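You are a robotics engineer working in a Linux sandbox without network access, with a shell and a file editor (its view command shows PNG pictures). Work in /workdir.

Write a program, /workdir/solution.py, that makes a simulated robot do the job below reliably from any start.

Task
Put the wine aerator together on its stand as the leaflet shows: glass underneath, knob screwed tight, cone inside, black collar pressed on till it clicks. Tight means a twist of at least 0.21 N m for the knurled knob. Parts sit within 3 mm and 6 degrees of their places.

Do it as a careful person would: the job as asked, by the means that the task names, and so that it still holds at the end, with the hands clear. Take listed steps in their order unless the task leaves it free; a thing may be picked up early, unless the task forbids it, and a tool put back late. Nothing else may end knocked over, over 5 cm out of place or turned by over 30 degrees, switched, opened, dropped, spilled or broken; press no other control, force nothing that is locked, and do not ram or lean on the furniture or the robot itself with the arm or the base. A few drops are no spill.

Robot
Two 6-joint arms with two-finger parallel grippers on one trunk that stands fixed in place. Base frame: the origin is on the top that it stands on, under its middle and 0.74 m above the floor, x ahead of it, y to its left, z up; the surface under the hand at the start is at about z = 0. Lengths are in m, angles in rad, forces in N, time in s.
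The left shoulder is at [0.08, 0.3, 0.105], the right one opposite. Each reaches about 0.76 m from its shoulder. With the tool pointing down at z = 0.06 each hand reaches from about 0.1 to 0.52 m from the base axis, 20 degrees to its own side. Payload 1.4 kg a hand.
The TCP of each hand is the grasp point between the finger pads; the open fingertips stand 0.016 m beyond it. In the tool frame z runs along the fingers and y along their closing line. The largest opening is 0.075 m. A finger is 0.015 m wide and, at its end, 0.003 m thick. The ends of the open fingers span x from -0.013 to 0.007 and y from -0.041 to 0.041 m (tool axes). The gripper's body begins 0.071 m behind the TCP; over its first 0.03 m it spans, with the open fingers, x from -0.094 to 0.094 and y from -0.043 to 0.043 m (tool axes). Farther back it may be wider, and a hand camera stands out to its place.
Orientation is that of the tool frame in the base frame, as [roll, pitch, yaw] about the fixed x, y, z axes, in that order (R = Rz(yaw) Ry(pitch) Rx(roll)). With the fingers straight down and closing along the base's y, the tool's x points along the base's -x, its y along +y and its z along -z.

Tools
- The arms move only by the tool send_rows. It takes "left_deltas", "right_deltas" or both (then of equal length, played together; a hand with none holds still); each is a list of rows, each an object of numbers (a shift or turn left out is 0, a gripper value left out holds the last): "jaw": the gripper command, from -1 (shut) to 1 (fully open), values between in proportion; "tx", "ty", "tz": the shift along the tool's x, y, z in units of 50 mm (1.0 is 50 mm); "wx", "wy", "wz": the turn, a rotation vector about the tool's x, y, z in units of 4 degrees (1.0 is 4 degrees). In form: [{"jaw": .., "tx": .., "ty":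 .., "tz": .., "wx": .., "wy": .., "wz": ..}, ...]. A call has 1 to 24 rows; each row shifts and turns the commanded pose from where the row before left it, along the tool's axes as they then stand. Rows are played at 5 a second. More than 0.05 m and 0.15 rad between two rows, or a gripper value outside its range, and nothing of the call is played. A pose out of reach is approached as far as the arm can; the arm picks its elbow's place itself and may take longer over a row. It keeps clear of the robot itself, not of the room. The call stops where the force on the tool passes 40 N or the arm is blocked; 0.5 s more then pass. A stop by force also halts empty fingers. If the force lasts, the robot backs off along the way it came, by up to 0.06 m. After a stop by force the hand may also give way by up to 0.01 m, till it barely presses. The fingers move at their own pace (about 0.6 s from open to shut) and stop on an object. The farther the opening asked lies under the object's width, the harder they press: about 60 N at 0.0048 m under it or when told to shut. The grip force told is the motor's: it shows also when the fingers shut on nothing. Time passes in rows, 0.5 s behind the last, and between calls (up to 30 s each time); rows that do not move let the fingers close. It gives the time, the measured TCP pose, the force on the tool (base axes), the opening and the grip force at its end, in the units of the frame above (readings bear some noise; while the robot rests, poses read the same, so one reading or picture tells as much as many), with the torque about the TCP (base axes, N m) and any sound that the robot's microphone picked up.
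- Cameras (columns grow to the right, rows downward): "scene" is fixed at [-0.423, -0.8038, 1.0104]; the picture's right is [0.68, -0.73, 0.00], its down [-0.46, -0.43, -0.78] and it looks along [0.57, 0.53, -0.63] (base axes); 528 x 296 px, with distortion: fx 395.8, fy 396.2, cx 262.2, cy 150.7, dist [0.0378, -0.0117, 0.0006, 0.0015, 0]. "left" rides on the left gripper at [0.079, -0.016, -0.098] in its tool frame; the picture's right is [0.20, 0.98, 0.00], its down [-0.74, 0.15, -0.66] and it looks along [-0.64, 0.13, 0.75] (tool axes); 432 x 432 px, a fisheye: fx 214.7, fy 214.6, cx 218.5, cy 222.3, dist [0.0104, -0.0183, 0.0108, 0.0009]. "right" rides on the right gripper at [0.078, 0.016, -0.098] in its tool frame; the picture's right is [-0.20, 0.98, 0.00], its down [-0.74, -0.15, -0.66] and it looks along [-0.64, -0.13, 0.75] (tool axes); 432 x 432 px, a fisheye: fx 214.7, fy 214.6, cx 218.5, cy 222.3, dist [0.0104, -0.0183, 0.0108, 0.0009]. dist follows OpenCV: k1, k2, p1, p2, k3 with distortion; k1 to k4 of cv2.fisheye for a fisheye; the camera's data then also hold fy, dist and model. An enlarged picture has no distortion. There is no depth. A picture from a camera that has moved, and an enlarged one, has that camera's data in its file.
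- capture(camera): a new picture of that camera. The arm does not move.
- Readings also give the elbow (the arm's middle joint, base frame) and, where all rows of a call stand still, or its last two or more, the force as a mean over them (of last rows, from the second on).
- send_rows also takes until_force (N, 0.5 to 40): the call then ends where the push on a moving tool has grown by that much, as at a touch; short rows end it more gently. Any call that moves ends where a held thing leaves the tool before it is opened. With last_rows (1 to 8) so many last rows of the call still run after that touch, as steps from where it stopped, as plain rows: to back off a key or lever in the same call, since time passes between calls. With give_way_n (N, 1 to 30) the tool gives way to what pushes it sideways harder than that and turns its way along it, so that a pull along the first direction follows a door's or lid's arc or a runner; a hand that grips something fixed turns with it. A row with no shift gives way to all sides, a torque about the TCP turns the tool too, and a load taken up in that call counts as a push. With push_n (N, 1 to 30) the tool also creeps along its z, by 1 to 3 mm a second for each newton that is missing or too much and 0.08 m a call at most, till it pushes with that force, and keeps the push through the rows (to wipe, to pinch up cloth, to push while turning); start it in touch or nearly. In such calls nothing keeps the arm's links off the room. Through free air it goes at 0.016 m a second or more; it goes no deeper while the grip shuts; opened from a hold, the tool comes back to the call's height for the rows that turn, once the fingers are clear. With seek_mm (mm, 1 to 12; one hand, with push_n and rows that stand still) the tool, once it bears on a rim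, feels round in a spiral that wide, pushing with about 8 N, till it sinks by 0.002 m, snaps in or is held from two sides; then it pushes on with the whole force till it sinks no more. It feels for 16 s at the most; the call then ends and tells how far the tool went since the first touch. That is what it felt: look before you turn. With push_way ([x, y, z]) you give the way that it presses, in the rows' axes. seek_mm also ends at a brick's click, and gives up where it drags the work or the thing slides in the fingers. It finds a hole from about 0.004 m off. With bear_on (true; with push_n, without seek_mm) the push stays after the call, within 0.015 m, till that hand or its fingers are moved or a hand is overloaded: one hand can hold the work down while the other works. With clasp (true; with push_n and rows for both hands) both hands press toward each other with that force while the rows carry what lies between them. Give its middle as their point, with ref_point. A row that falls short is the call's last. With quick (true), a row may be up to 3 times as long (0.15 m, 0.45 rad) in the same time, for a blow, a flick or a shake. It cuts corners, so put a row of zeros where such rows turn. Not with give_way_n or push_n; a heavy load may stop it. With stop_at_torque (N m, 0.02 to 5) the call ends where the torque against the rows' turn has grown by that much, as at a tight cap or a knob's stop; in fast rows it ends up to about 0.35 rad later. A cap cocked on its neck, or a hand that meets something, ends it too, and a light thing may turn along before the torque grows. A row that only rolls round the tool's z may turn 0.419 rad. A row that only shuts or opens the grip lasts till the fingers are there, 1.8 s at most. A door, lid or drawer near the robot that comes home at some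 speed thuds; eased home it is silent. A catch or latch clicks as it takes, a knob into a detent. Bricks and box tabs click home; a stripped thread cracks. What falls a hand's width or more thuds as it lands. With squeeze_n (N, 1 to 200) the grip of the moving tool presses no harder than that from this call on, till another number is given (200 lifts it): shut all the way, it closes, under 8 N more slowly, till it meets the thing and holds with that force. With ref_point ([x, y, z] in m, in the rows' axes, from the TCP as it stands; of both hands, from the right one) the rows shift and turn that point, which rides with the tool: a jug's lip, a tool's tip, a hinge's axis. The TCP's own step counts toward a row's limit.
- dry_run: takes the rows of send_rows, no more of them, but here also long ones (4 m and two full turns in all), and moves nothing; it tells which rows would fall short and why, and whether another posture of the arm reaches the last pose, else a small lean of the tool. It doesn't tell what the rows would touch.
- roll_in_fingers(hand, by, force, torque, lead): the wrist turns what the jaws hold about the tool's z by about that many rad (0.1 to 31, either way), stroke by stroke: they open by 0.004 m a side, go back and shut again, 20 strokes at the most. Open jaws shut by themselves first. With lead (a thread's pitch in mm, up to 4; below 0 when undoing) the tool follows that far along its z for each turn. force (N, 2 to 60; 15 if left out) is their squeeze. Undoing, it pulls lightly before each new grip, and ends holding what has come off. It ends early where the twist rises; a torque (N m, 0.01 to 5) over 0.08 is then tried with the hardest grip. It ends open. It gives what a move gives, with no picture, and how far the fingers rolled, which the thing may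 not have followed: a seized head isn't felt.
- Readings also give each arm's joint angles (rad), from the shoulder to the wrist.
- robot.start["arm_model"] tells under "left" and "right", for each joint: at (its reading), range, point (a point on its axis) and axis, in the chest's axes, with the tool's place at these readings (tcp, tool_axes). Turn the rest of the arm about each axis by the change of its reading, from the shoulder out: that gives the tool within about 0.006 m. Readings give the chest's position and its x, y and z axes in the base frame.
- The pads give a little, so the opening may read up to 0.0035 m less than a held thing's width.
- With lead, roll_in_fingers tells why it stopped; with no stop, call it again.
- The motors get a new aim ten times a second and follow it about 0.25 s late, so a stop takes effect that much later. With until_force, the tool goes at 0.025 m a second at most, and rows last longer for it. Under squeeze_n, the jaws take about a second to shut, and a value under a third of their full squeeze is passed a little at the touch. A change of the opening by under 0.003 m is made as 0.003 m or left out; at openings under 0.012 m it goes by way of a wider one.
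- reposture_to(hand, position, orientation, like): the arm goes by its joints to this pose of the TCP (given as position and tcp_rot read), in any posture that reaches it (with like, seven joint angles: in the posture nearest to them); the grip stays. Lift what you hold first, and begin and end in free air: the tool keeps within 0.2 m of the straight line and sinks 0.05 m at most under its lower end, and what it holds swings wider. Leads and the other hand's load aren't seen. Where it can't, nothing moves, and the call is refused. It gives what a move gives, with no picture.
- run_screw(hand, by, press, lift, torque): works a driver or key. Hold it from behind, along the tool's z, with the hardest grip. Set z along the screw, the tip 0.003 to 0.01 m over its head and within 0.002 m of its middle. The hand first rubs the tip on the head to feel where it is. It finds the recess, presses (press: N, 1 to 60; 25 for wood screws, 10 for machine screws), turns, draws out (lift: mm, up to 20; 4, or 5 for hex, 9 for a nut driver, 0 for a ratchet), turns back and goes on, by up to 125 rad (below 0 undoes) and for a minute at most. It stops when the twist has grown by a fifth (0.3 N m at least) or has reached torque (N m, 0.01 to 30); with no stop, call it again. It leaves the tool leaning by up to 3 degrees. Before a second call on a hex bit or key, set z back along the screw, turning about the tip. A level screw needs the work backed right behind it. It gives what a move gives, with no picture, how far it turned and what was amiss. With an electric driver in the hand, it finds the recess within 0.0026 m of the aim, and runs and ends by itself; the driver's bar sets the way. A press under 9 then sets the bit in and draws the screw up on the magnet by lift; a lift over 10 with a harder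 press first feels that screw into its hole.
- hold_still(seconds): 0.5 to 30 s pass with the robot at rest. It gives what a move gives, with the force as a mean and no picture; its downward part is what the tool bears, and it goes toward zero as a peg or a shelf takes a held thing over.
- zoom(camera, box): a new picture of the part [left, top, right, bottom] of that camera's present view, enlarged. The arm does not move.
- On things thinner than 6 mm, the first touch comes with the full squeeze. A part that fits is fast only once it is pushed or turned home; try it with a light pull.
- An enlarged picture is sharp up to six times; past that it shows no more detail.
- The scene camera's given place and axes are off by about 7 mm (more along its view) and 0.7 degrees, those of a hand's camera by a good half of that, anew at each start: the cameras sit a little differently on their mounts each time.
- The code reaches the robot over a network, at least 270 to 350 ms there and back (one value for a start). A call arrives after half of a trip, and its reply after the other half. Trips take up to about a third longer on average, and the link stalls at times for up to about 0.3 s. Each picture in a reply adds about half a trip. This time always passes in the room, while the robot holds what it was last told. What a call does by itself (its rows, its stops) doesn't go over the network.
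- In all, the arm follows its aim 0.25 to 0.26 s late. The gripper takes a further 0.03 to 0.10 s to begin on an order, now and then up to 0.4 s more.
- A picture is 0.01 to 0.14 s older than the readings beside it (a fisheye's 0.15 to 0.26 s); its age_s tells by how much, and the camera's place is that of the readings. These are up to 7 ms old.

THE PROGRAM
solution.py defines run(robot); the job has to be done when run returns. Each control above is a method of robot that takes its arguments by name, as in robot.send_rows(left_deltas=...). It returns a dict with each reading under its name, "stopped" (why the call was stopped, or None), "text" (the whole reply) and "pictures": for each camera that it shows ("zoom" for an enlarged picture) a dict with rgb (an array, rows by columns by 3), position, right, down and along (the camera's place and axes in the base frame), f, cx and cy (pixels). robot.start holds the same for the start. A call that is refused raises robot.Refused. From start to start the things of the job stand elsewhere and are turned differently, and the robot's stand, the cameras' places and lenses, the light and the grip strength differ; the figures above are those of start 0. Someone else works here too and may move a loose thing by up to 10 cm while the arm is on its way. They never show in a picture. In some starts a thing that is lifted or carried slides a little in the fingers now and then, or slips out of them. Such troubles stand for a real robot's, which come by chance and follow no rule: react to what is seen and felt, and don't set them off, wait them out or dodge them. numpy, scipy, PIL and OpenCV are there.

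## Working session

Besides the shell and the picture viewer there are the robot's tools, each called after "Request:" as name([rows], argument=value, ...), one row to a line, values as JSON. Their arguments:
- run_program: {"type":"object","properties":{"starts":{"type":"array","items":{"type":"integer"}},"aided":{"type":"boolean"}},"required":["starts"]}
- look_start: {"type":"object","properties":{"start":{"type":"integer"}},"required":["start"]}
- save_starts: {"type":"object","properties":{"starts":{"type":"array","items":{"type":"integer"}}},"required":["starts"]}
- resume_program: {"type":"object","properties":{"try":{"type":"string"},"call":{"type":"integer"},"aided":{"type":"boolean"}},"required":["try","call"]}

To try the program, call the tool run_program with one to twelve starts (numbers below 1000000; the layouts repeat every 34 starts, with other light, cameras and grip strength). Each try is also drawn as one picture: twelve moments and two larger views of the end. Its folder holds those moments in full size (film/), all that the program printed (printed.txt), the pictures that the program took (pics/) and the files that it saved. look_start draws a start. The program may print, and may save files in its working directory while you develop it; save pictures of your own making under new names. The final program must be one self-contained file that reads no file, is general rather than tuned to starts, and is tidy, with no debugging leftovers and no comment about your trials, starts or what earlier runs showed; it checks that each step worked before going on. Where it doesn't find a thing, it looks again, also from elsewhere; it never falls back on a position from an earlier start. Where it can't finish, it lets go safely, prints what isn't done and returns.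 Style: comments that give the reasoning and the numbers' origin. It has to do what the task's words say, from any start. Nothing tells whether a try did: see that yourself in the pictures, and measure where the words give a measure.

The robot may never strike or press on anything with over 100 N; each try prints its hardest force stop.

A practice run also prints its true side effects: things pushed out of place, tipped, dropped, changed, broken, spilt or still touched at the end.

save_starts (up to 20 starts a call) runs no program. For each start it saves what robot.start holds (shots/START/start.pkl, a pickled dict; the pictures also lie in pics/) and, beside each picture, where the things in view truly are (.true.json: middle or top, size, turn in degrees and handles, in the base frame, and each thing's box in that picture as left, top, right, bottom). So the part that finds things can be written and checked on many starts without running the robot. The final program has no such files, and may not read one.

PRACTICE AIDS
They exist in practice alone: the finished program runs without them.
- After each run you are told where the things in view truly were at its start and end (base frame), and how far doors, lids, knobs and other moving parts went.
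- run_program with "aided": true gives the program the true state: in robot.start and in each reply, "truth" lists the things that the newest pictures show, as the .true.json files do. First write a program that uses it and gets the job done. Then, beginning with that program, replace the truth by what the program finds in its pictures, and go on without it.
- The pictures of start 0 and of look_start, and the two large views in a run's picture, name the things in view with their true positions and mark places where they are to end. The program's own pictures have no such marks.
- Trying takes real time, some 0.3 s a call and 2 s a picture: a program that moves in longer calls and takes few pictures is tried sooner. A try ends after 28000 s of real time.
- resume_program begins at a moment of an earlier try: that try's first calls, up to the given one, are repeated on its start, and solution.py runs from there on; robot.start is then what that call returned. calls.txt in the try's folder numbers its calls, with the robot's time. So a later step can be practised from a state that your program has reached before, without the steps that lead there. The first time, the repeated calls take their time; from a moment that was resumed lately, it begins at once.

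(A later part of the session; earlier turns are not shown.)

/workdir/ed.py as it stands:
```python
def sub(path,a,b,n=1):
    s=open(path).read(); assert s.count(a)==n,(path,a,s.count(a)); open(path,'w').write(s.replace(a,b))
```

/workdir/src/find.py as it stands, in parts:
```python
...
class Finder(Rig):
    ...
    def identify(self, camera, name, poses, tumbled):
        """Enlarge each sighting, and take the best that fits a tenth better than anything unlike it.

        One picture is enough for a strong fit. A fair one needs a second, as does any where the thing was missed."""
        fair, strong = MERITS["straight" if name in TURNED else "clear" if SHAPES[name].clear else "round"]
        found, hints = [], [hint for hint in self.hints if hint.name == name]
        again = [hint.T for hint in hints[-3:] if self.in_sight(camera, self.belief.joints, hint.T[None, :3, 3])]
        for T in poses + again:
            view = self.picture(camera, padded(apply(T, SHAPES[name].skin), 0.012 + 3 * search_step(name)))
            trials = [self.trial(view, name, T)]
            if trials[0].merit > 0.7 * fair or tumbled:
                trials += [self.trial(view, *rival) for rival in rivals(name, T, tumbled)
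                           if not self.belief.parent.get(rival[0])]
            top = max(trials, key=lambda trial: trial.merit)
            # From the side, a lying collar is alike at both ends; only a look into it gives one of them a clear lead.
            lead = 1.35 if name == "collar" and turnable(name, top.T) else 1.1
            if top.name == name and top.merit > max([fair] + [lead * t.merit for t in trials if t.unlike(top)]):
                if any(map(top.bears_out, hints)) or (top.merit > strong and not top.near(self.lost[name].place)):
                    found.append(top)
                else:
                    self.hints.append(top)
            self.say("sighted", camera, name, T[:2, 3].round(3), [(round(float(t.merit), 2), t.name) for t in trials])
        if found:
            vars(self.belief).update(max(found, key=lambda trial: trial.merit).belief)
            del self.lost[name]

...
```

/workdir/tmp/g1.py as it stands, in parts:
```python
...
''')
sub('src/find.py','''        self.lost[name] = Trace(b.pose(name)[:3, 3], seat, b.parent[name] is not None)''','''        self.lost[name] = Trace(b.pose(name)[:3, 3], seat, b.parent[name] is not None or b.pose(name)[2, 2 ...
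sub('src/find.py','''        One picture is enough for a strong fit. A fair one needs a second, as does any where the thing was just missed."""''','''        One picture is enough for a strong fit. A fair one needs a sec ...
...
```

```bash
cd /workdir && cat src/job.py
```

```text
# ======================================================================================================================
# The job
# ======================================================================================================================

# Where a part is tried in turn if it stands on its seat's rim: mm along the camera's ray, mm across, degrees about its
# axis. The steps are a little under the 1.5 mm that the chamfers take up.
PECKS = ((0, 0, 0), (0, 0, 0), (-1.3, 0, 1.3), (1.3, 0, -1.3), (0, 1.2, 1.3), (0, -1.2, -1.3),
         (-2.5, 0, 0), (2.5, 0, 0))
MOST_TROUBLES = 10   # one for each step, and one more


def ring(T, radius, low, high):
    """Points round a stretch of a frame's z axis, for a picture to hold."""
    return apply(T, [(x * radius, y * radius, z) for x, y in ((1, 0), (-1, 0), (0, 1), (0, -1)) for z in (low, high)])


class Job(Finder):
    """The steps of the leaflet, each checked before the next."""

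    def __init__(self, robot):
        super().__init__(robot)
        self.done, self.surveyed = [], False
        self.unchecked = list(STEPS)[3:]   # the parts whose turn comes after the column stands

    # ---- taking and leaving

    def to_rest(self, hand):
        if abs(self.belief.joints[hand] - self.planner.rest[hand]).max() > 0.1:
            self.travel(hand, self.planner.rest[hand])

    def withdraw(self, visit):
        """Open the jaws and draw them back till they are clear of the part."""
        hand = visit.grip.hand
        self.jaws(hand, visit.grip.parting)
        self.belief.relax(hand)
        self.ease(hand, moved_by(self.belief.pose(hand), visit.way))

    @contextlib.contextmanager
    def close_quarters(self, visit, rise):
        """On trouble among the parts, get clear the way the hand came: straight up with a part, else with open jaws."""
        hand = visit.grip.hand
        try:
            yield
        except Trouble:
            self.check_hold(hand)
            if self.held(hand):
                self.belief.relax(hand)
                self.ease(hand, moved_by(self.belief.pose(hand), rise * UP), 0.004)
            else:
                self.withdraw(visit)
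            raise

    def check_hold(self, hand):
        """Fingers that have closed further have lost their part."""
        name = self.held(hand)
        if name and not self.grasps(hand):
            self.lose(name)

    def reach(self, name, visit):
        """Bring the open jaws round a part, looking at it three times or more on the way in.

        Within 1.3 mm, closing jaws hardly shove it; 5 mm off, half of their room is used up."""
        hand, b = visit.grip.hand, self.belief

        def tool(back=0):
            return moved_by(b.pose(name) @ visit.spin @ visit.grip.tool, back * visit.way)

        self.to_rest(OTHER[hand])
        self.jaws(hand, visit.grip.opening)
        self.travel(hand, self.planner.solve(hand, tool(1))[0])
        self.pushed(b.root(name), 2)
        self.confirm(hand, [name, b.root(name)], needed=True)
        self.ease(hand, tool(0.55))
        with self.close_quarters(visit, 0):
            self.confirm(hand, [name])
            for allowed in (0.0013, 0.0013, 0.0025, 0.0035, 0.005):
                self.ease(hand, tool())
                self.confirm(hand, [name])
                if np.linalg.norm(between(b.pose(hand), tool())[:3]) < allowed:
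                    return
            self.planner.barred[hand].append(b.joints[hand])
            raise Trouble(f"the {hand} hand does not get round the {name}")

    def shut(self, name, grip, squeeze):
        """Close the jaws on a part, and check by their opening that they have it."""
        self.grip[grip.hand] = grip
        self.jaws(grip.hand, 0, squeeze)
        if not self.grasps(grip.hand):
            self.lose(name)
            raise Trouble(f"the fingers shut to {self.opening[grip.hand] * 1000:.0f} mm on the {name}")

    def pick(self, name, visit):
        """Take a part, lift it straight up and look at it in the fingers."""
        hand, b = visit.grip.hand, self.belief
        rise = self.planner.rise(name)
        self.reach(name, visit)
        with self.close_quarters(visit, 0):
            self.shut(name, visit.grip, STEPS[name].squeeze)
            b.put(name, hand, inv(visit.grip.tool), visit.grip.play(1.5, 2.5))
            self.ease(hand, moved_by(b.pose(hand), rise * UP), 0.004)
        self.check_grip(name)

    def check_grip(self, name):
        """See how a part sits in the fingers. A shift that uses up the air round them calls for a new plan."""
        hand = self.belief.parent[name]
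        self.confirm(hand, [name])
        tool = inv(self.belief.local[name])
        off = between(self.grip[hand].tool, tool)
        if np.linalg.norm(off[:3]) > 0.005 or np.linalg.norm(off[3:]) > np.radians(7):
            self.grip[hand] = dataclasses.replace(self.grip[hand], tool=tool)
            raise Trouble(f"the {name} has shifted in the fingers")

    def carry(self, name, T):
        """Bring the held part to about this pose. It may slide down on the way, so it arrives higher for a look."""
        b = self.belief
        hand = b.parent[name]
        self.to_rest(OTHER[hand])
        self.travel(hand, self.planner.above(hand, T @ inv(b.local[name]), self.opening[hand]))
        self.jolted(name, 1, 1.5)
        self.check_grip(name)
        self.ease(hand, T @ inv(b.local[name]))

    def set_down(self, name, visit, spot):
        """Leave the held part on the table; 1 mm of overshoot makes sure that it touches."""
        hand, b = visit.grip.hand, self.belief
        self.carry(name, moved_by(spot @ visit.spin, 0.03 * UP))
        with self.close_quarters(visit, 0.03):
            for height in (0.008, -0.001):
                self.ease(hand, moved_by(spot @ visit.spin, height * UP) @ inv(b.local[name]), 0.003, free=height > 0)
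        b.put(name, None, spot, on_table(spot, 2.5, 2))
        self.withdraw(visit)
        self.confirm(hand, [name], needed=True)

    # ---- fitting

    def seat_view(self, name, hand, aside=False):
        """Measure the held part against the mouth of its seat."""
        b, step = self.belief, STEPS[name]
        mouth = b.pose(step.on) @ seat_of(name) @ shift(z=(step.depth - step.free) / 1000)
        P = ring(mouth, min(SHAPES[name].high[1] + 0.008, 0.04), -0.02, 0.03)
        self.jolted(name, 0.3, 0.4)
        # Of the column little but the stud shows under the knob, so the wooden arm round it is measured too.
        names = ["arm"] * (name == "knob") + [step.on, name]
        # The glass's foot hardly shows in the dish, and a search for it would end on the dish's rim.
        (self.look if name == "glass" else self.confirm)(hand, names, P)
        if aside:
            self.look_aside(hand, names, np.vstack([P, apply(b.pose(name), SHAPES[name].skin)]))

    def line_up(self, name, hand, goal):
        """Let the held part hang at goal(). The chamfers take up 1.5 mm or more; half of that is aimed for."""
        b = self.belief
        for k in range(6):
            self.ease(hand, goal() @ inv(b.local[name]), 0.004)
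            self.seat_view(name, hand, k < 2)
            off = between(b.pose(name), goal())
            self.say("line up", name, (off[:3] * 1000).round(1), np.degrees(off[3:]).round(1))
            if (np.linalg.norm(off[:2]) < (0.0008 if k < 3 else 0.0012) and abs(off[2]) < 0.003
                    and np.linalg.norm(off[3:]) < 0.015):
                return
        if np.linalg.norm(off[:2]) > 0.002 or np.linalg.norm(off[3:]) > 0.04:
            raise Trouble(f"the {name} can't be lined up with its seat")

    def lower(self, name, hand, goal, mouth):
        """Lower the part for as long as it is seen to follow, and tell whether it has gone in.

        The force readings are too coarse for this, as a few newtons already move the stand. On the chamfers a part
        stops 2.5 mm in at the most. Once it is past them the seat guides it, and its weight takes it home."""
        b, past = self.belief, mouth - min(0.0042, 0.55 * mouth)

        def sink(height, force=0):
            """Aim at this height over the seat, and give the height that the part is then seen at."""
            T = goal(height) @ inv(b.local[name])
            self.ease(hand, T, 0.002, False, push_bias(hand, self.planner.solve(hand, T)[0], goal(mouth)[:3, 3], force))
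            b.relax(hand, 0.008)
            self.seat_view(name, hand)
            off = between(goal(0), b.pose(name))
            b.relax(hand)
            self.say("down", name, round(height * 1000, 1), force, (off[:3] * 1000).round(1), np.degrees(off[3:]).round(1))
            return off[2]

        def coax(level, wanted):
            """An aim below where the part stands bends the soft wrist and cocks it. A plumb force lets it slide on."""
            for force in (1.5, 3):
                if wanted <= level < mouth + 0.001:
                    level = sink(level, force)
            return level

        level = coax(sink(max(mouth - 0.006, 0)), past)
        if level >= past:
            return False
        while level > 0.0015:
            height = level - 0.014 if level > 0.017 else -0.0005
            level = sink(height)
            if height < 0 or level > height + 0.005:
                break
        coax(level, 0.004)
        return True

    def fit(self, name, visit):
        """Set the held part into its seat and let go."""
        hand, b, step = visit.grip.hand, self.belief, STEPS[name]
        depth, mouth = step.depth / 1000, (step.depth - step.free) / 1000

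        def goal(height, aside=np.zeros(3), degrees=0):
            T = b.pose(step.on) @ seat_of(name) @ shift(z=height) @ visit.spin @ turn(2, np.radians(degrees))
            return moved_by(T, aside)

        self.carry(name, goal(depth + HOVER))
        self.pushed("base", 1)
        b.redraw(step.on + " size", SIZE ** 2)
        for thing in dict.fromkeys(("base", step.on)):
            self.confirm(hand, [thing])
        self.look_aside(hand, ["base"])
        # The distance from the hand's camera is least sure, so a part on the rim is first tried nearer and farther.
        ray = unit((b.pose(name) - b.pose(hand + " camera"))[:3, 3] * [1, 1, 0])
        with self.close_quarters(visit, depth + 0.004):
            if step.free:
                self.line_up(name, hand, lambda: goal(depth + 0.004))
            for along, across, degrees in PECKS:
                aside = (along * ray + across * np.cross(UP, ray)) / 1000
                self.line_up(name, hand, lambda: goal(mouth + 0.004, aside, degrees))
                if self.lower(name, hand, lambda height: goal(height, aside, degrees), mouth):
                    break
            else:
                raise Trouble(f"the {name} stands on the rim of its seat")
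            if name == "collar":
                self.press(hand)
            if name == "glass":
                # The dish leaves it 2.8 mm of play a side, and on the floor it sticks wherever it first touches. So it
                # is centred just over the floor, and let go there.
                self.line_up(name, hand, lambda: goal(0.003))
            else:
                # Aimed at where it is, the hand doesn't spring away when the jaws open.
                self.ease(hand, b.pose(hand), free=False)
        # A part that is let go short of its seat drops home, or else it sticks, cocked.
        short = max(1000 * between(goal(0), b.pose(name))[2] - 2, 0)
        play = [2, 2, 0.5] if name == "glass" else [0.7, 0.7, 2 + short]
        b.put(name, step.on, seat_of(name), play_of(name, play, np.array([1, 1, 2.5]) + 0.5 * short))
        if step.on != "base":
            self.jolted(step.on, 0.2, 0.5)
        self.withdraw(visit)
        self.confirm(hand, [name, step.on], needed=True)
        if short > 1 or not self.seated(name):
            self.look_aside(hand, [name, step.on])

    def seated(self, name):
        """Whether a part is in its place, to four fifths of the 3 mm and 6 degrees that are allowed."""
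        b = self.belief
        if b.parent[name] != STEPS[name].on:
            return False
        off = between(seat_of(name), b.local[name])
        self.say("seated?", name, (off[:3] * 1000).round(1), np.degrees(off[3:]).round(1))
        if name == "knob":
            # Once the thread has it, it can't be lifted off; it only has to be turned down.
            return off[2] < 0.0035
        return (max(np.linalg.norm(off[:2]), abs(off[2])) < 0.0024
                and np.linalg.norm(off[3:5 + bool(STEPS[name].ways)]) < np.radians(4.8))

    def press(self, hand):
        """Bear down on the gripped collar, harder by 4 N at a time, until it is heard to snap."""
        T, mouth = self.belief.pose(hand), apply(self.belief.pose("collar"), 0.02 * UP)
        q = self.planner.solve(hand, T)[0]
        for force in range(4, PRESS + 1, 4):
            if "snap" in self.heard:
                break
            self.ease(hand, T, 0.004, False, push_bias(hand, q, mouth, force))
            self.say("press", force, self.reply[hand + "_wrist_force"], self.heard)
        self.ease(hand, T, 0.004, False)

    def press_again(self):
        """Grip a collar that sits on the body but has not clicked, and press it."""
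        visit = cheapest(self.planner.somehow(self.planner.gives, "collar"))
        if visit is None:
            raise Trouble("no grip can press the collar")
        self.reach("collar", visit)
        with self.close_quarters(visit, 0):
            self.shut("collar", visit.grip, STEPS["collar"].squeeze)
            self.press(visit.grip.hand)
        self.withdraw(visit)
        if "snap" not in self.heard:
            raise Trouble("the collar has not clicked")

    def tighten(self):
        """Turn the knob clockwise, stroke by stroke, until it holds the twist TIGHT."""
        b, visit = self.belief, self.planner.somehow(self.planner.strokes)
        if visit is None:
            raise Trouble("no grip can turn the knob")
        hand, half = visit.grip.hand, visit.half

        def tool(angle):
            return b.pose("column") @ shift(z=b.local["knob"][2, 3]) @ visit.spin @ turn(2, angle) @ visit.grip.tool

        def swing(start, end, force=0, lift=0):
            """Turn about the stud while bearing down with that force, and give the twist that the knob then holds."""
            poses = [moved_by(tool(a), lift * UP) for a in np.linspace(start, end, 2 + int(abs(end - start) / 0.13))]
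            Q = self.planner.solve(hand, np.array([*poses, tool(end)] if lift else poses[1:]))[0]
            self.play(hand, self.shaken(hand, Q + [push_bias(hand, q, b.pose("knob")[:3, 3], force) for q in Q]))
            return self.reply[hand + "_wrist_torque"][2]

        def gap():
            """How far the knob still is over the wooden arm; one picture shows both, so the hand's error drops out."""
            return (inv(b.pose("arm")) @ b.pose("knob"))[2, 3] - (KNOB_HOME - seat_of("arm")[2, 3])

        def centre():
            """Measure the knob anew: a grip beside its axis would drag the stand about."""
            self.anchor(hand)
            self.pushed("base", 0.5)
            b.loosen("knob", spread([0, 0, 0.3], 0))
            self.confirm(hand, ["knob", "arm"], ring(b.pose("knob"), 0.03, -0.04, 0.025))

        def firm_stroke(wanted, force):
            """Feel the way in steps of 10 degrees, and stop too if the stand turns along; then ease the twist off.

            Gives the last angle and the top twist."""
            stops, before, top = np.linspace(half, -half, 1 + int(2 * half / 0.17)), b.pose("base"), 0
            for start, angle in zip(stops, stops[1:]):
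                twist = swing(start, angle, force)
                top = max(top, twist)
                self.say("   step", round(np.degrees(angle)), twist, self.reply[hand + "_wrist_force"])
                if top > 0.12:
                    self.pushed("base", 2)
                    self.look_aside(hand, ["base", "arm"])
                if twist >= wanted or abs(between(before, b.pose("base"))[5]) > np.radians(3):
                    break
            swing(angle, angle + 0.05)
            return angle + 0.05, top

        self.reach("knob", visit)
        angle, twist, firm, wanted, force = 0, 0, False, TIGHT, HOLD_DOWN
        # The stud's free 7 mm take 5.6 turns.
        needed = 5.6 * np.pi / half
        with self.close_quarters(visit, 0):
            for stroke in range(int(1.4 * needed) + 6):
                self.jaws(hand, visit.grip.parting)
                centre()
                # The fingertips are only 5 mm over the wooden arm, so they go back over it 6 mm higher.
                swing(angle, half, lift=0.006)
                centre()
                if np.linalg.norm(between(b.pose(hand), tool(half))[:2]) > 0.0008:
                    self.ease(hand, tool(half))
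                # A light grip slips, at about 0.15 N m, before it drags the stand round. It serves till the knob is
                # nearly down, the twist rises over the wrist's own 0.12 N m, or the strokes should long have sufficed.
                firm = firm or gap() < 0.4 * PITCH or twist > 0.12 or stroke > 1.1 * needed
                self.shut("knob", visit.grip, 200 if firm else 18)
                angle, twist = firm_stroke(wanted, force) if firm else (-half, swing(half, -half))
                self.say("stroke", firm, round(gap() * 1000, 1), round(np.degrees(angle)), twist)
                if firm and twist >= wanted:
                    break
                if firm and twist > 0.2:
                    # The stand or the pads gave way first: bear down harder, and give up a part of the margin.
                    wanted, force = max(wanted - 0.03, 0.27), min(force + 4, 2 * HOLD_DOWN)
                elif twist < 0.12:
                    b.local["knob"] = shift(z=-PITCH * (half - angle) / (2 * np.pi)) @ b.local["knob"]
            else:
                raise Trouble("the knob does not get tight")
        self.withdraw(visit)
        b.put("arm", "column", seat_of("arm"), play_of("arm", 0.3, [0.4, 0.4, 1.5]))
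        b.put("knob", "column", shift(z=KNOB_HOME), play_of("knob", [0.3, 0.3, 3], 0.5))
        self.pushed("base", 2)
        self.confirm(hand, ["base", "arm", "knob"])
        # Under the 3 mm that are allowed, by what the fit may err.
        if gap() > 0.0022:
            raise Trouble("the knob binds before it is down")

    # ---- the whole job

    def move(self, name, plan):
        """Carry out a plan. A grip that leads to trouble is thought less of the next time."""
        try:
            if self.belief.parent[name] not in SIDE:
                self.pick(name, plan.take)
            if plan.spot is None:
                self.fit(name, plan.give)
            else:
                self.set_down(name, plan.give, plan.spot)
        except Trouble:
            self.planner.failed[name, plan.take.grip.key] += 0.5
            raise

    def put_aside(self, name):
        """Leave a held part on a free spot of the table."""
        plan = self.planner.somehow(self.planner.aside, name, self.grip[self.belief.parent[name]])
        if plan is None:
            raise Trouble(f"no place is found to put the {name} down")
        self.move(name, plan)

    def advance(self, name):
        """Do the next thing that a step needs."""
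        b = self.belief
        if not self.seated(name):
            grip = self.grip.get(b.parent[name])
            plan = self.planner.somehow(self.planner.plan, name, grip)
            if grip and (plan is None or self.planner.failed[name, grip.key] >= 1):
                self.put_aside(name)
            elif plan is None:
                if way := self.planner.somehow(self.planner.make_way, name):
                    self.move(*way)
                for hand in SIDE:
                    self.planner.choose_rest(hand)
                # It may have been seen wrongly, so it is looked for afresh.
                self.lose(name)
                raise Trouble(f"no way is found to bring the {name} to its place")
            else:
                self.say("plan", name, round(plan.cost, 1), plan.take.grip.hand, plan.spot is not None)
                self.move(name, plan)
            return
        if name == "knob":
            self.tighten()
        if name == "collar" and "snap" not in self.heard:
            self.press_again()
        self.done.append(name)

    def make_room(self):
        """Before anything is built, move those parts away that the stand would come to bar."""
        while self.unchecked:
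            name = self.unchecked[0]
            if self.belief.parent[name] in SIDE:
                self.put_aside(name)
            if plan := self.planner.rescue(name):
                self.say("rescue", name)
                self.move(name, plan)
            self.unchecked.pop(0)

    def go_on(self):
        """Find what is missing, and work on the first step that is still to do."""
        self.find_lost()
        if not self.surveyed:
            for hand in SIDE:
                self.planner.choose_rest(hand)
            self.surveyed = True
        self.done = [name for name in self.done if name not in self.undone()]
        self.make_room()
        if self.undone():
            self.advance(self.undone()[0])

    def undone(self):
        """The steps that were never finished, or whose part has left its seat since."""
        return [name for name, step in STEPS.items()
                if name not in self.done or self.belief.parent.get(name) != step.on]

    def clear(self, hand):
        """Empty a hand and take it away from the stand."""
        if name := self.held(hand):
            self.put_aside(name)
        self.to_rest(hand)

    def attempt(self, action, *arguments):
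        """Tell whether an action goes well. If not, say why, and feel what the hands still hold."""
        try:
            action(*arguments)
        except Trouble as trouble:
            print(f"Trouble: {trouble}.")
            for hand in SIDE:
                self.check_hold(hand)
            return False
        return True

    def report(self):
        """Say what is not done, and what no camera sees in its place any more now that the hands are clear.

        The glass, the knob and the sieve rest on the other parts, and so speak for those that they hide."""
        undone = self.undone()
        unseen = [name for name in ("glass", "knob", "sieve")
                  if name not in undone and not any(self.look(camera, [name], roam=1)[name] for camera in CAMERAS)]
        print(f"Not done: {', '.join(undone)}." if undone else "All steps are done.")
        if unseen:
            print(f"Not seen in place at the end: {', '.join(unseen)}.")

    def work(self):
        """Go on until all is done or too much has gone wrong; either way, end with empty hands clear of the stand."""
        for hand in SIDE:
            self.find_fingers(hand)
        troubles = 0
        # A step takes two rounds, to place its part and to finish it, and one more if the part is set down between.
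        for _ in range(4 * len(STEPS) + 2 * MOST_TROUBLES):
            troubles += not self.attempt(self.go_on)
            if not self.undone() or troubles > MOST_TROUBLES:
                break
        self.attempt(self.find_lost)
        for hand in SIDE:
            for _ in range(3):
                if self.attempt(self.clear, hand):
                    break
        self.attempt(self.report)


def run(robot):
    Job(robot).work()
```

```bash
cd /workdir && python - <<'E'
from ed import sub
sub('src/find.py','''            # From the side, a lying collar is alike at both ends; only a look into it gives one of them a clear lead.
            lead = 1.35 if''','''            # From the side, a lying collar is alike at both ends; only a look into its top gives one a clear lead.
            lead = 1.55 if''')
E
cp -r src src_053; ./fin.sh; awk 'length>120' solution.py | wc -l; python -m py_compile solution.py && wc -l solution.py; cp solution.py tmp/final_053.py; cat src/plan.py
```

```text
0
2590 solution.py


# ======================================================================================================================
# Planning grips and paths
# ======================================================================================================================

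STAND_OFF = 0.075   # from here the open jaws come in, with the whole part in the camera's view
HOVER = 0.018       # over a seat's mouth, this is more than the arm errs before it has looked


@dataclasses.dataclass
class Grip:
    """A way to hold a part."""
    hand: str
    tool: np.ndarray   # the tool's pose in the part's frame
    width: float
    cost: float
    bite: np.ndarray   # the point between the pads, in the part's frame
    turns: float       # how freely the part turns about its axis there, from 0 to 1
    key: tuple         # what tells it from the part's other grips

    def play(self, mm, degrees):
        """A covariance for the part's pose in the fingers. They centre and square it, but let it slide and swivel."""
        closing = self.tool[:3, 1]
        A = own_twists(pose(np.c_[np.cross(closing, UP), closing, UP], self.bite))
        return A @ spread(mm * np.array([1, 0.3, 1]), degrees * np.array([0.3, 1, self.turns])) @ A.T

    @property
    def opening(self):
        """Coming in, the jaws leave 9 mm a side for what is not known of the part's place."""
        return min(self.width + 0.018, 0.075)

    @property
    def parting(self):
        """Letting go, 6 mm a side will do, and 4 mm on the cone's stem."""
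        return min(self.width + (0.012 if self.width > 0.015 else 0.008), 0.075)


@dataclasses.dataclass
class Visit:
    """How a hand comes to a part, or leaves it, at one place."""
    cost: float
    grip: Grip
    spin: np.ndarray = None   # a turn about the part's axis under which it looks the same
    way: np.ndarray = None    # from the grip to where the open jaws are clear of it
    half: float = 0           # on the knob: how far the hand can turn either way from here


@dataclasses.dataclass
class Plan:
    """How to take a part and set it down: in its seat, or at a spot on the table."""
    cost: float
    take: Visit = None
    give: Visit = None
    spot: np.ndarray = None


def cheapest(options):
    return min((option for option in options if np.isfinite(option.cost)), key=lambda option: option.cost, default=None)


def spins(name):
    """The turns about its axis under which a part looks the same; for a round one, every 10 degrees."""
    n = STEPS[name].ways or 36
    return turn(2, np.arange(n) * 2 * np.pi / n)


def grips(name, steep=False):
    """The jaws close across the part's axis and lean about their closing line.

    With a positive lean the camera is low and sees under the part; about 30 degrees is best for that, and for the
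    wrist's reach over the stand. Steep leans, all the way round, are for a part on its side or on its head."""
    step = STEPS[name]
    leans, bites = [-55, -42, -30, -18, -5, 10, 20, 28, 36, 43, 48, 53, 60], list(step.bites)
    if steep:
        leans += [68, 76, 88, 100, 115, 130, 145, 160, 180, -160, -145, -133, -115, -100, -85, -70]
        bites += [((0, 0, z), width, [0]) for z, width in FALLEN_BITES.get(name, [])]
    for k, (bite, width, turns) in enumerate(bites):
        for a, lean, hand in itertools.product(np.radians(turns), leans, SIDE):
            tool = (shift(*np.array(bite) / 1000) @ turn(2, a) @ turn(1, np.pi - np.radians(lean))
                    @ shift(z=-step.pad / 1000))
            turning = 0 if not step.ways else 1 if len(turns) > 2 else 0.05
            cost = 0.4 * k + abs(np.sin(a)) + abs(lean - 30) / 60
            yield Grip(hand, tool, width / 1000, cost, np.array(bite) / 1000, turning, (hand, k, a, lean))


def level_spins(name, T):
    """The spins, 20 degrees or more apart, under which the jaws close level on a part at pose T."""
    turns = spins(name)[::1 if STEPS[name].ways else 2]
    return turns[abs((T @ turns)[:, 2, 1]) < 0.01]


def releases(name):
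    """The ways to leave a part on the table: their cost, the pose that it comes to rest in, and the move from that to
    where it is let go. A hand that holds it steeply would meet the table, so it may leave it tipped, to roll home.

    The last choice is to lay a fallen part down again, or to stand the column on end, as it tips at 7 degrees."""
    for k, (tilt, leeway) in enumerate(item for item in TILTS[name].items() if item[0] < 180):
        for tip in {0, leeway}:
            rest, halfway, tipped = resting(name, tilt + tip * np.array([0, 0.5, 1]))
            rolled = np.radians(tip) * apply(halfway, SHAPES[name].middle)[2]
            yield 7 * k + 3 * (tip > 0), rest, inv(rest) @ shift(x=-rolled) @ tipped


def push_bias(hand, q, point, force):
    """By how much the soft joints' aim has to lead for the tool to bear straight down at a point.

    push_n presses along the leaning tool, and a few newtons sideways at the top would walk the stand away."""
    return joint_twists(hand, q).T @ np.r_[-force * UP, np.cross(point, -force * UP)] / STIFFNESS


def outside(hull, P):
    """How far points lie outside a convex outline on the table."""
    return (P[..., :2] @ hull.equations[:, :2].T + hull.equations[:, 2]).max(-1)


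class Planner:
    """Finds grips and paths that are in reach and keep clear of all that the belief holds.

    The costs only rank the choices. A unit is about what is lost by 60 degrees of lean, by coming within 0.05 rad
    of a joint's limit, or by reaching 0.08 m out of the space that is known to be free."""

    def __init__(self, belief):
        self.belief = belief
        self.rest = {hand: belief.joints[hand] for hand in SIDE}
        around = np.array([unit(v) for v in itertools.product((-1, 0, 1), repeat=2)])
        robot = np.vstack([MAST_BALLS[:, :4],
                           *(np.column_stack(arm_balls(hand, self.rest[hand], 0.075)[:2]) for hand in SIDE)])
        plates = [(0.06 + x, 0.3 * s + y) for x in (-0.035, 0.035) for y in (-0.1, 0.1) for s in (1, -1)]
        # Seen from above: where there is no wall, and where there is table.
        self.free = ConvexHull(np.vstack([(robot[:, None, :2] + robot[:, None, 3:] * around).reshape(-1, 2), plates]))
        self.table = None
        self.floor = 0                              # the height that the arms keep above
        self.caution = 1                            # the share of the wanted air that is insisted on
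        self.failed = collections.Counter()         # what speaks against choices that have led to trouble
        self.barred = {hand: [] for hand in SIDE}   # postures in which an arm was held back

    def map_room(self):
        """Walls may be near, but none runs between the robot and the things; between the things there is table."""
        things = self.things()
        feet = {name: apply(T, SHAPES[name].skin)[:, :2] for name, T in things.items()}
        self.free = ConvexHull(np.vstack([self.free.points, *feet.values()]))
        self.table = ConvexHull(np.vstack([*feet.values(), [(0.06, -0.2), (0.06, 0.2), (0.2, 0)]]))

    def solve(self, hand, T):
        """The joints as they are to read for a true tool pose, and their margin to the limits."""
        q, margin = ik(hand, T)
        q = q - self.belief.correction(hand)
        return q, np.minimum(margin + 0.03, np.minimum(q - Q_LOW, Q_HIGH - q).min(-1))

    def things(self, without=()):
        """The poses of all known things that are not in a hand."""
        b = self.belief
        return {name: b.pose(name) for name in SHAPES
                if name in b.local and name not in without and b.parent[name] not in SIDE}

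    def clearance(self, hand, Q, opening, things, other_joints, load=None):
        """For each row of joints: the least room beyond the wanted air, up to 0.03, and the reach out of known space.

        The leaflet and the other arm are known less well than the parts, and are given 15 and 20 mm more."""
        P, radii, air = arm_balls(hand, Q + self.belief.correction(hand), opening, load)
        gap = P[..., 2] - self.floor
        need = radii + self.caution * air
        for name, T in things.items():
            shape = SHAPES[name]
            near = np.linalg.norm(P - apply(T, shape.middle), axis=-1) < shape.radius + need + 0.03
            if near.any():
                gap[near] = np.minimum(gap[near], shape.distance(apply(inv(T), P[near]))
                                       - (0.015 if name == "leaflet" else 0))
        other = OTHER[hand]
        centres, r, _ = arm_balls(other, other_joints, 0.075)
        fixed = np.vstack([MAST_BALLS[:12, :4] + [0, 0, 0, 0.004], np.c_[centres, r + 0.02][r > 0.01]])
        big = radii > 0.0025
        gap[:, big] = np.minimum(gap[:, big], Balls(fixed[:, :3], fixed[:, 3]).distance(P[:, big]))
        # The wrist and the hand can also meet the robot's feet and their own upper arm.
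        own = len(UPPER_BALLS) + len(FORE_BALLS)
        gap[:, own:] = np.minimum(gap[:, own:], guard_distance(P[:, own:]) + 0.012 * (1 - self.caution))
        for k in range(len(UPPER_BALLS)):
            gap[:, own + 2:] = np.minimum(gap[:, own + 2:],
                                          np.linalg.norm(P[:, own + 2:] - P[:, k:k + 1], axis=-1) - radii[k])
        return np.minimum((gap - need).min(-1), 0.03), np.maximum(outside(self.free, P[:, big]) + radii[big], 0).max(-1)

    def cost(self, hand, stations, opening, things):
        """What speaks against each of several series of tool poses; infinite where one is out of reach or collides."""
        Q, margin = self.solve(hand, stations)
        margin = margin.min(0)
        cost = 3 * np.maximum(0.3 - margin, 0) + 0.5 * abs(Q[0, :, 4]) + 0.15 * abs(Q[0, :, 5])
        cost[margin < 0.05] = np.inf
        for q in self.barred[hand]:
            cost += 5 * np.exp(-(((Q - q) / 0.5) ** 2).sum(-1)).max(0)
        room, over = np.ones(len(cost)), np.zeros(len(cost))
        for rows in Q:
            ok = np.isfinite(cost)
            if not ok.any():
                break
            r, o = self.clearance(hand, rows[ok], opening, things, self.rest[OTHER[hand]])
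            room[ok], over[ok] = np.minimum(room[ok], r), np.maximum(over[ok], o)
            cost[(room < 0) | (over > 0.12)] = np.inf
        return cost + 100 * np.maximum(0.004 - room, 0) + 12 * over

    def visit(self, name, grip, T, rise, opening, turns=None, extra=None):
        """The best way to have a part at pose T in this grip, with room to raise it and for the jaws to come or go.

        The jaws come along their own line; where the arm lacks the reach for that, from above or level."""
        turns = spins(name) if turns is None else turns
        tool = T @ turns @ grip.tool
        things = {**self.things(), name: T}
        cost = self.cost(grip.hand, np.array([moved_by(tool, u * rise * UP) for u in (0, 0.5, 1)]), opening, things)
        cost += 0 if extra is None else extra(tool)
        best = np.argsort(cost)[:min(8, np.isfinite(cost).sum())]
        back = -tool[best, :3, 2]
        options = []
        for k, way in enumerate((back, 0.7 * unit(0.2 * back + UP), unit(back * [1, 1, 0.25]))):
            stations = np.array([moved_by(tool[best], u * STAND_OFF * way) for u in (0.3, 0.6, 1)])
            total = (grip.cost + self.failed[name, grip.key] + cost[best]
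                     + 0.5 * self.cost(grip.hand, stations, opening, things) + 0.5 * k)
            options += [Visit(c, grip, turns[i], STAND_OFF * w) for c, i, w in zip(total, best, way)]
        return cheapest(options) or Visit(np.inf, grip)

    def rise(self, name):
        """How far a part is lifted straight up; from a seat it has to come all the way out."""
        return 0.03 if self.belief.parent[name] is None else STEPS[name].depth / 1000 + HOVER

    def above(self, hand, T, opening):
        """The joints for a pose 30 mm over this one, or for as far up as the arm has the reach and the room."""
        Q, margin = self.solve(hand, moved_by(T, np.outer([0, 0.01, 0.02, 0.03], UP)))
        room = self.clearance(hand, Q, opening, self.things(), self.belief.joints[OTHER[hand]])[0]
        return Q[np.cumprod((margin > 0.05) & (room > 0))[1:].sum()]

    def take(self, name, grip):
        return self.visit(name, grip, self.belief.pose(name), self.rise(name), grip.opening)

    def give(self, name, grip):
        """How to set a part into its seat. Its mouth is to lie within 0.7 rad of the camera's axis, where pictures
        can be enlarged; for the collar, the joints need room for the lead that presses it."""
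        step = STEPS[name]
        T = self.belief.pose(step.on) @ seat_of(name)
        mouth = T[:3, 3] + step.depth / 1000 * UP

        def extra(tool):
            ray = unit(apply(inv(moved_by(tool, (step.depth / 1000 + 0.004) * UP) @ MOUNT[grip.hand]),
                             mouth[None])[:, 0])
            cost = 10 * np.maximum(np.arccos(ray[:, 2]) - 0.7, 0)
            if name == "collar":
                Q = self.solve(grip.hand, tool)[0]
                Q = Q + [push_bias(grip.hand, q, mouth, PRESS) for q in Q]
                cost += 20 * np.maximum(0.05 - np.minimum(Q - Q_LOW, Q_HIGH - Q).min(-1), 0)
            return cost

        return self.visit(name, grip, T, step.depth / 1000 + HOVER, grip.parting, extra=extra)

    def spots(self, name, rest, later, most):
        """Poses for a part on the table, drawn at random and 0.03 m or more from all else, and their costs."""
        things, rng = {**later.things([name]), **self.things([name])}, np.random.default_rng(0)
        poses = (pose(p=rng.uniform([0.05, -0.7, 0], [0.6, 0.7, 0], (4000, 3)))
                 @ turn(2, rng.uniform(0, 2 * np.pi, 4000)) @ rest)
        P = apply(poses, SHAPES[name].skin)
        robot = np.vstack([MAST_BALLS[:2], *FOOT_BALLS.values()])
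        room = np.min([Balls(robot[:, :3], robot[:, 3] + 0.05).distance(P),
                       *(SHAPES[n].distance(apply(inv(T), P)) for n, T in things.items())], (0, 2))
        good = np.nonzero((room > 0.03) & (outside(self.table, P).max(1) < 0))[0][:most]
        return poses[good], 8 * np.maximum(0.08 - room[good], 0)

    def rank(self, name, visits, poses, turns):
        """For each pose of a part on the table: the least cost in one of these visits' grips, and that visit."""
        visits = [v for hand in SIDE
                  for v in sorted((v for v in visits if v.grip.hand == hand), key=lambda v: v.cost)[:12]]
        costs, things = [], self.things([name])
        for v in visits:
            tool = (poses[:, None] @ turns @ v.grip.tool).reshape(-1, 4, 4)
            stations = np.array([tool, moved_by(tool, 0.03 * UP), moved_by(tool, -STAND_OFF * tool[:, :3, 2])])
            costs.append(v.cost + self.cost(v.grip.hand, stations, v.grip.opening, things)
                         .reshape(len(poses), len(turns)).min(1))
        return np.min(costs, 0), [visits[i] for i in np.argmin(costs, 0)]

    def relay(self, name, takes, gives, later):
        """A free spot on the table where one grip can set the part down and another can take it up again.

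        The planner `later` knows the room as it will be by then."""
        plans = []
        for penalty, rest, tip in releases(name):
            turns = tip @ level_spins(name, rest @ tip)
            poses, total = self.spots(name, rest, later, min(1500 // len(turns), 500))
            costs, chosen = self.rank(name, takes, poses, turns)
            total += costs + (later.rank(name, gives, poses, level_spins(name, rest))[0] if gives else 0)
            for i in np.argsort(total)[:min(10, np.isfinite(total).sum())]:
                give = self.visit(name, chosen[i].grip, poses[i], 0.03, chosen[i].grip.opening, turns)
                if np.isfinite(give.cost):
                    plans.append(Plan(total[i] + 3 + penalty, chosen[i], give, poses[i]))
                    break
        return cheapest(plans)

    def lies(self, name):
        """Whether a part has fallen over, or is the column, which is laid out on its side."""
        return name == "column" or self.belief.pose(name)[2, 2] < 0.7

    def takes(self, name):
        return [take for grip in grips(name, self.lies(name)) if np.isfinite((take := self.take(name, grip)).cost)]

    def gives(self, name):
        return [give for grip in grips(name, name == "column") if np.isfinite((give := self.give(name, grip)).cost)]

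    def direct(self, name, takes):
        return cheapest(Plan(take.cost + give.cost, take, give)
                        for take in takes for give in [self.give(name, take.grip)])

    def plan(self, name, held=None):
        """How to bring a part to its seat; by way of the table, where no one grip serves well at both ends."""
        takes = [Visit(0, held)] if held else self.takes(name)
        direct = self.direct(name, takes)
        if (direct is None or direct.cost > 9) and takes and (gives := self.gives(name)):
            return cheapest(filter(None, [direct, self.relay(name, takes, gives, self)]))
        return direct

    def aside(self, name, grip):
        """How to leave a held part on any free spot of the table."""
        return self.relay(name, [Visit(0, grip)], [], self)

    def make_way(self, name):
        """For a part that is hemmed in or lies awkwardly: which to move to a free spot, it or a neighbour, and how.

        The hand reaches 0.1 m to either side of its fingers, so what is farther off is not in its way."""
        b = self.belief
        away = {other: np.linalg.norm((T - b.pose(name))[:3, 3])
                for other, T in self.things().items() if other in STEPS and b.parent[other] is None}
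        for other in sorted(away, key=away.get) if self.gives(name) else ():
            if away[other] < 0.13 and (takes := self.takes(other)) and (plan := self.relay(other, takes, [], self)):
                return other, plan
        return None

    def somehow(self, planning, *arguments):
        """Plan with all the air that is wanted round the arm; in a tight spot, with less."""
        for self.caution in (1, 0.6, 0.25):
            if found := planning(*arguments):
                break
        self.caution = 1
        return found

    def rescue(self, name):
        """How to move a part now, if the growing stand would bar the way to it by the time of its step."""
        later = copy.copy(self)
        later.belief = copy.deepcopy(self.belief)
        for other in itertools.takewhile(name.__ne__, STEPS):
            later.belief.put(other, STEPS[other].on, seat_of(other), spread(0, 0))
        costs = [min((take.cost for take in planner.takes(name)), default=np.inf) for planner in (self, later)]
        if costs[1] > costs[0] + 1.5 and (gives := later.gives(name)):
            return self.relay(name, self.takes(name), gives, later)
        return None

    def strokes(self):
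        """The grip, the arrival and half the arc for turning the knob; 100 degrees at most, for the wrist's sake."""
        step = np.radians(5)
        turns, things = turn(2, np.arange(72) * step), self.things()
        options = []
        for grip in grips("knob"):
            ends = [self.belief.pose("column") @ shift(z=z) for z in (KNOB_HOME, seat_of("knob")[2, 3])]
            cost = self.cost(grip.hand, np.array([T @ turns @ grip.tool for T in ends]), grip.parting,
                             {n: T for n, T in things.items() if n != "knob"})
            for half in (10, 8, 6, 4, 3):
                worst = np.max([np.roll(cost, k) for k in range(-half, half + 1)], 0)
                if np.isfinite(worst.min()):
                    visit = self.visit("knob", grip, ends[1], 0, grip.opening, turns[[worst.argmin()]])
                    visit.cost, visit.half = visit.cost + worst.min() + 16 / half, half * step
                    options.append(visit)
        return cheapest(options)

    def choose_rest(self, hand):
        """A high pose for the idle arm: out of the other's way to the stand, inside the space that is known to be
        free, and with its camera on the stand. When this is asked anew, the directions chosen before count less."""
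        bends = ((-0.15, 1.25, 1.2), (-0.15, 1.25, 1.4), (-0.15, 0.85, 1.3))
        Q = np.array([[yaw, *bend, side, roll] for yaw in np.radians(np.arange(-60, 91, 15)) for bend in bends
                      for side in (0, -0.4, 0.4, -0.8, 0.8) for roll in (0, -0.8, 0.8, -1.5, 1.5)])
        room, over = self.clearance(hand, Q, 0.075, self.things(), self.rest[OTHER[hand]])
        P, base = arm_balls(hand, Q, 0.075)[0][:, len(UPPER_BALLS):], self.belief.pose("base")[:3, 3]
        lane = np.linspace(base + 0.25 * UP, [0.06, -0.3 * SIDE[hand], 0.35], 6)
        far = np.linalg.norm(P[:, :, None] - lane, axis=-1).min(1)
        rays = unit(apply(inv(fk(hand, Q) @ MOUNT[hand]), base + np.outer([0, 0.2], UP)))
        askew = np.clip(np.arccos(rays[..., 2]).max(1) - 0.65, 0, 1)
        cost = (100 * (0.03 - room) + 12 * over
                + 5 * np.maximum(0.4 - far[:, 0], 0) + 8 * np.maximum(0.25 - far.min(1), 0))
        cost += (askew + abs(Q[:, [0, 4, 5]]) @ [0.1, 0.1, 0.03]
                 + [self.failed[hand, round(yaw / 0.6)] for yaw in Q[:, 0]])
        self.rest[hand] = Q[cost.argmin()]
        self.failed[hand, round(self.rest[hand][0] / 0.6)] += 1

    def lookouts(self, hand):
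        """High poses from which a hand's camera looks down over the table, and what speaks against each."""
        bends = ((-0.15, 1.25, 1.45), (-0.5, 1.7, 1.45), (0.1, 1.3, 1.45))
        Q = np.array([[yaw, *bend, side, 0] for yaw in np.radians(np.arange(-75, 91, 15)) for bend in bends
                      for side in (0, -0.35, 0.35)])
        room, over = self.clearance(hand, Q, 0.075, self.things(), self.belief.joints[OTHER[hand]])
        good = (room > 0.02) & (over < 0.1)
        return Q[good], 10 * over[good]

    def path(self, hand, start, goal, opening, load=None):
        """Joint waypoints from start to goal, or None: the shortest way through a net, its legs checked as needed.

        The net is first made of raised and drawn-in poses over both ends, then also of random ones near these. Each
        round asks for less room and allows more reach out of known space."""
        things, other = self.things(), self.belief.joints[OTHER[hand]]
        ends = np.array([start, goal])
        room, over = self.clearance(hand, ends, opening, things, other, load)

        def vias(q):
            T = fk(hand, q)
            inward = np.r_[[0.06, 0.3 * SIDE[hand]] - T[:2, 3], 0]
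            moves = [z * UP + pull * unit(inward)
                     for z in (0.03, 0.07, 0.13, 0.22, 0.32) for pull in (0, np.linalg.norm(inward) - 0.27)]
            return [*ik(hand, moved_by(T, moves))[0], [q[0], -0.15, 1.25, 1.2, 0, 0], [q[0], -0.15, 0.85, 1.3, 0, 0]]

        def allowed(Q, most, limit):
            """The room asked for grows from what there is at the ends to the most on the way."""
            away = np.linalg.norm(fk(hand, Q)[:, None, :3, 3] - fk(hand, ends)[:, :3, 3], axis=-1)
            wanted = np.minimum((room - 0.003 + 7 * most * away).min(1), most)
            have, out = self.clearance(hand, Q, opening, things, other, load)
            return (have >= wanted) & (out < over.max() + limit)

        rng = np.random.default_rng(0)
        seeds = np.array([*ends, *vias(start), *vias(goal)])
        for extra, most, limit in ((0, 0.02, 0.02), (0, 0.02, 0.06), (120, 0.015, 0.06), (200, 0.006, 0.15)):
            nodes = (seeds[rng.integers(len(seeds), size=extra)]
                     + rng.normal(size=(extra, 6)) * rng.uniform(0.05, 0.4, (extra, 1)))
            nodes = np.clip(np.vstack([seeds[2:], nodes]), Q_LOW + 0.06, Q_HIGH - 0.06)
            nodes = np.vstack([ends, nodes[allowed(nodes, most, limit)]])
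            tips = fk(hand, nodes)[:, :3, 3]
            length = np.linalg.norm(tips - tips[:, None], axis=-1) + 0.05 * abs(nodes - nodes[:, None]).sum(-1) + 0.03
            checked = set()
            for _ in range(600):
                before = dijkstra(length, indices=1, return_predecessors=True)[1]
                if before[0] < 0:
                    break
                way = [0]
                while way[-1] != 1:
                    way.append(before[way[-1]])
                legs = [leg for leg in zip(way, way[1:]) if leg not in checked]
                if not legs:
                    return nodes[way]
                i, j = legs[-1] if legs[-1][1] == 1 else legs[0]
                if allowed(np.linspace(nodes[i], nodes[j], 2 + int(abs(nodes[i] - nodes[j]).max() / 0.04)),
                           most, limit).all():
                    checked |= {(i, j), (j, i)}
                else:
                    length[i, j] = length[j, i] = np.inf
        return None
```

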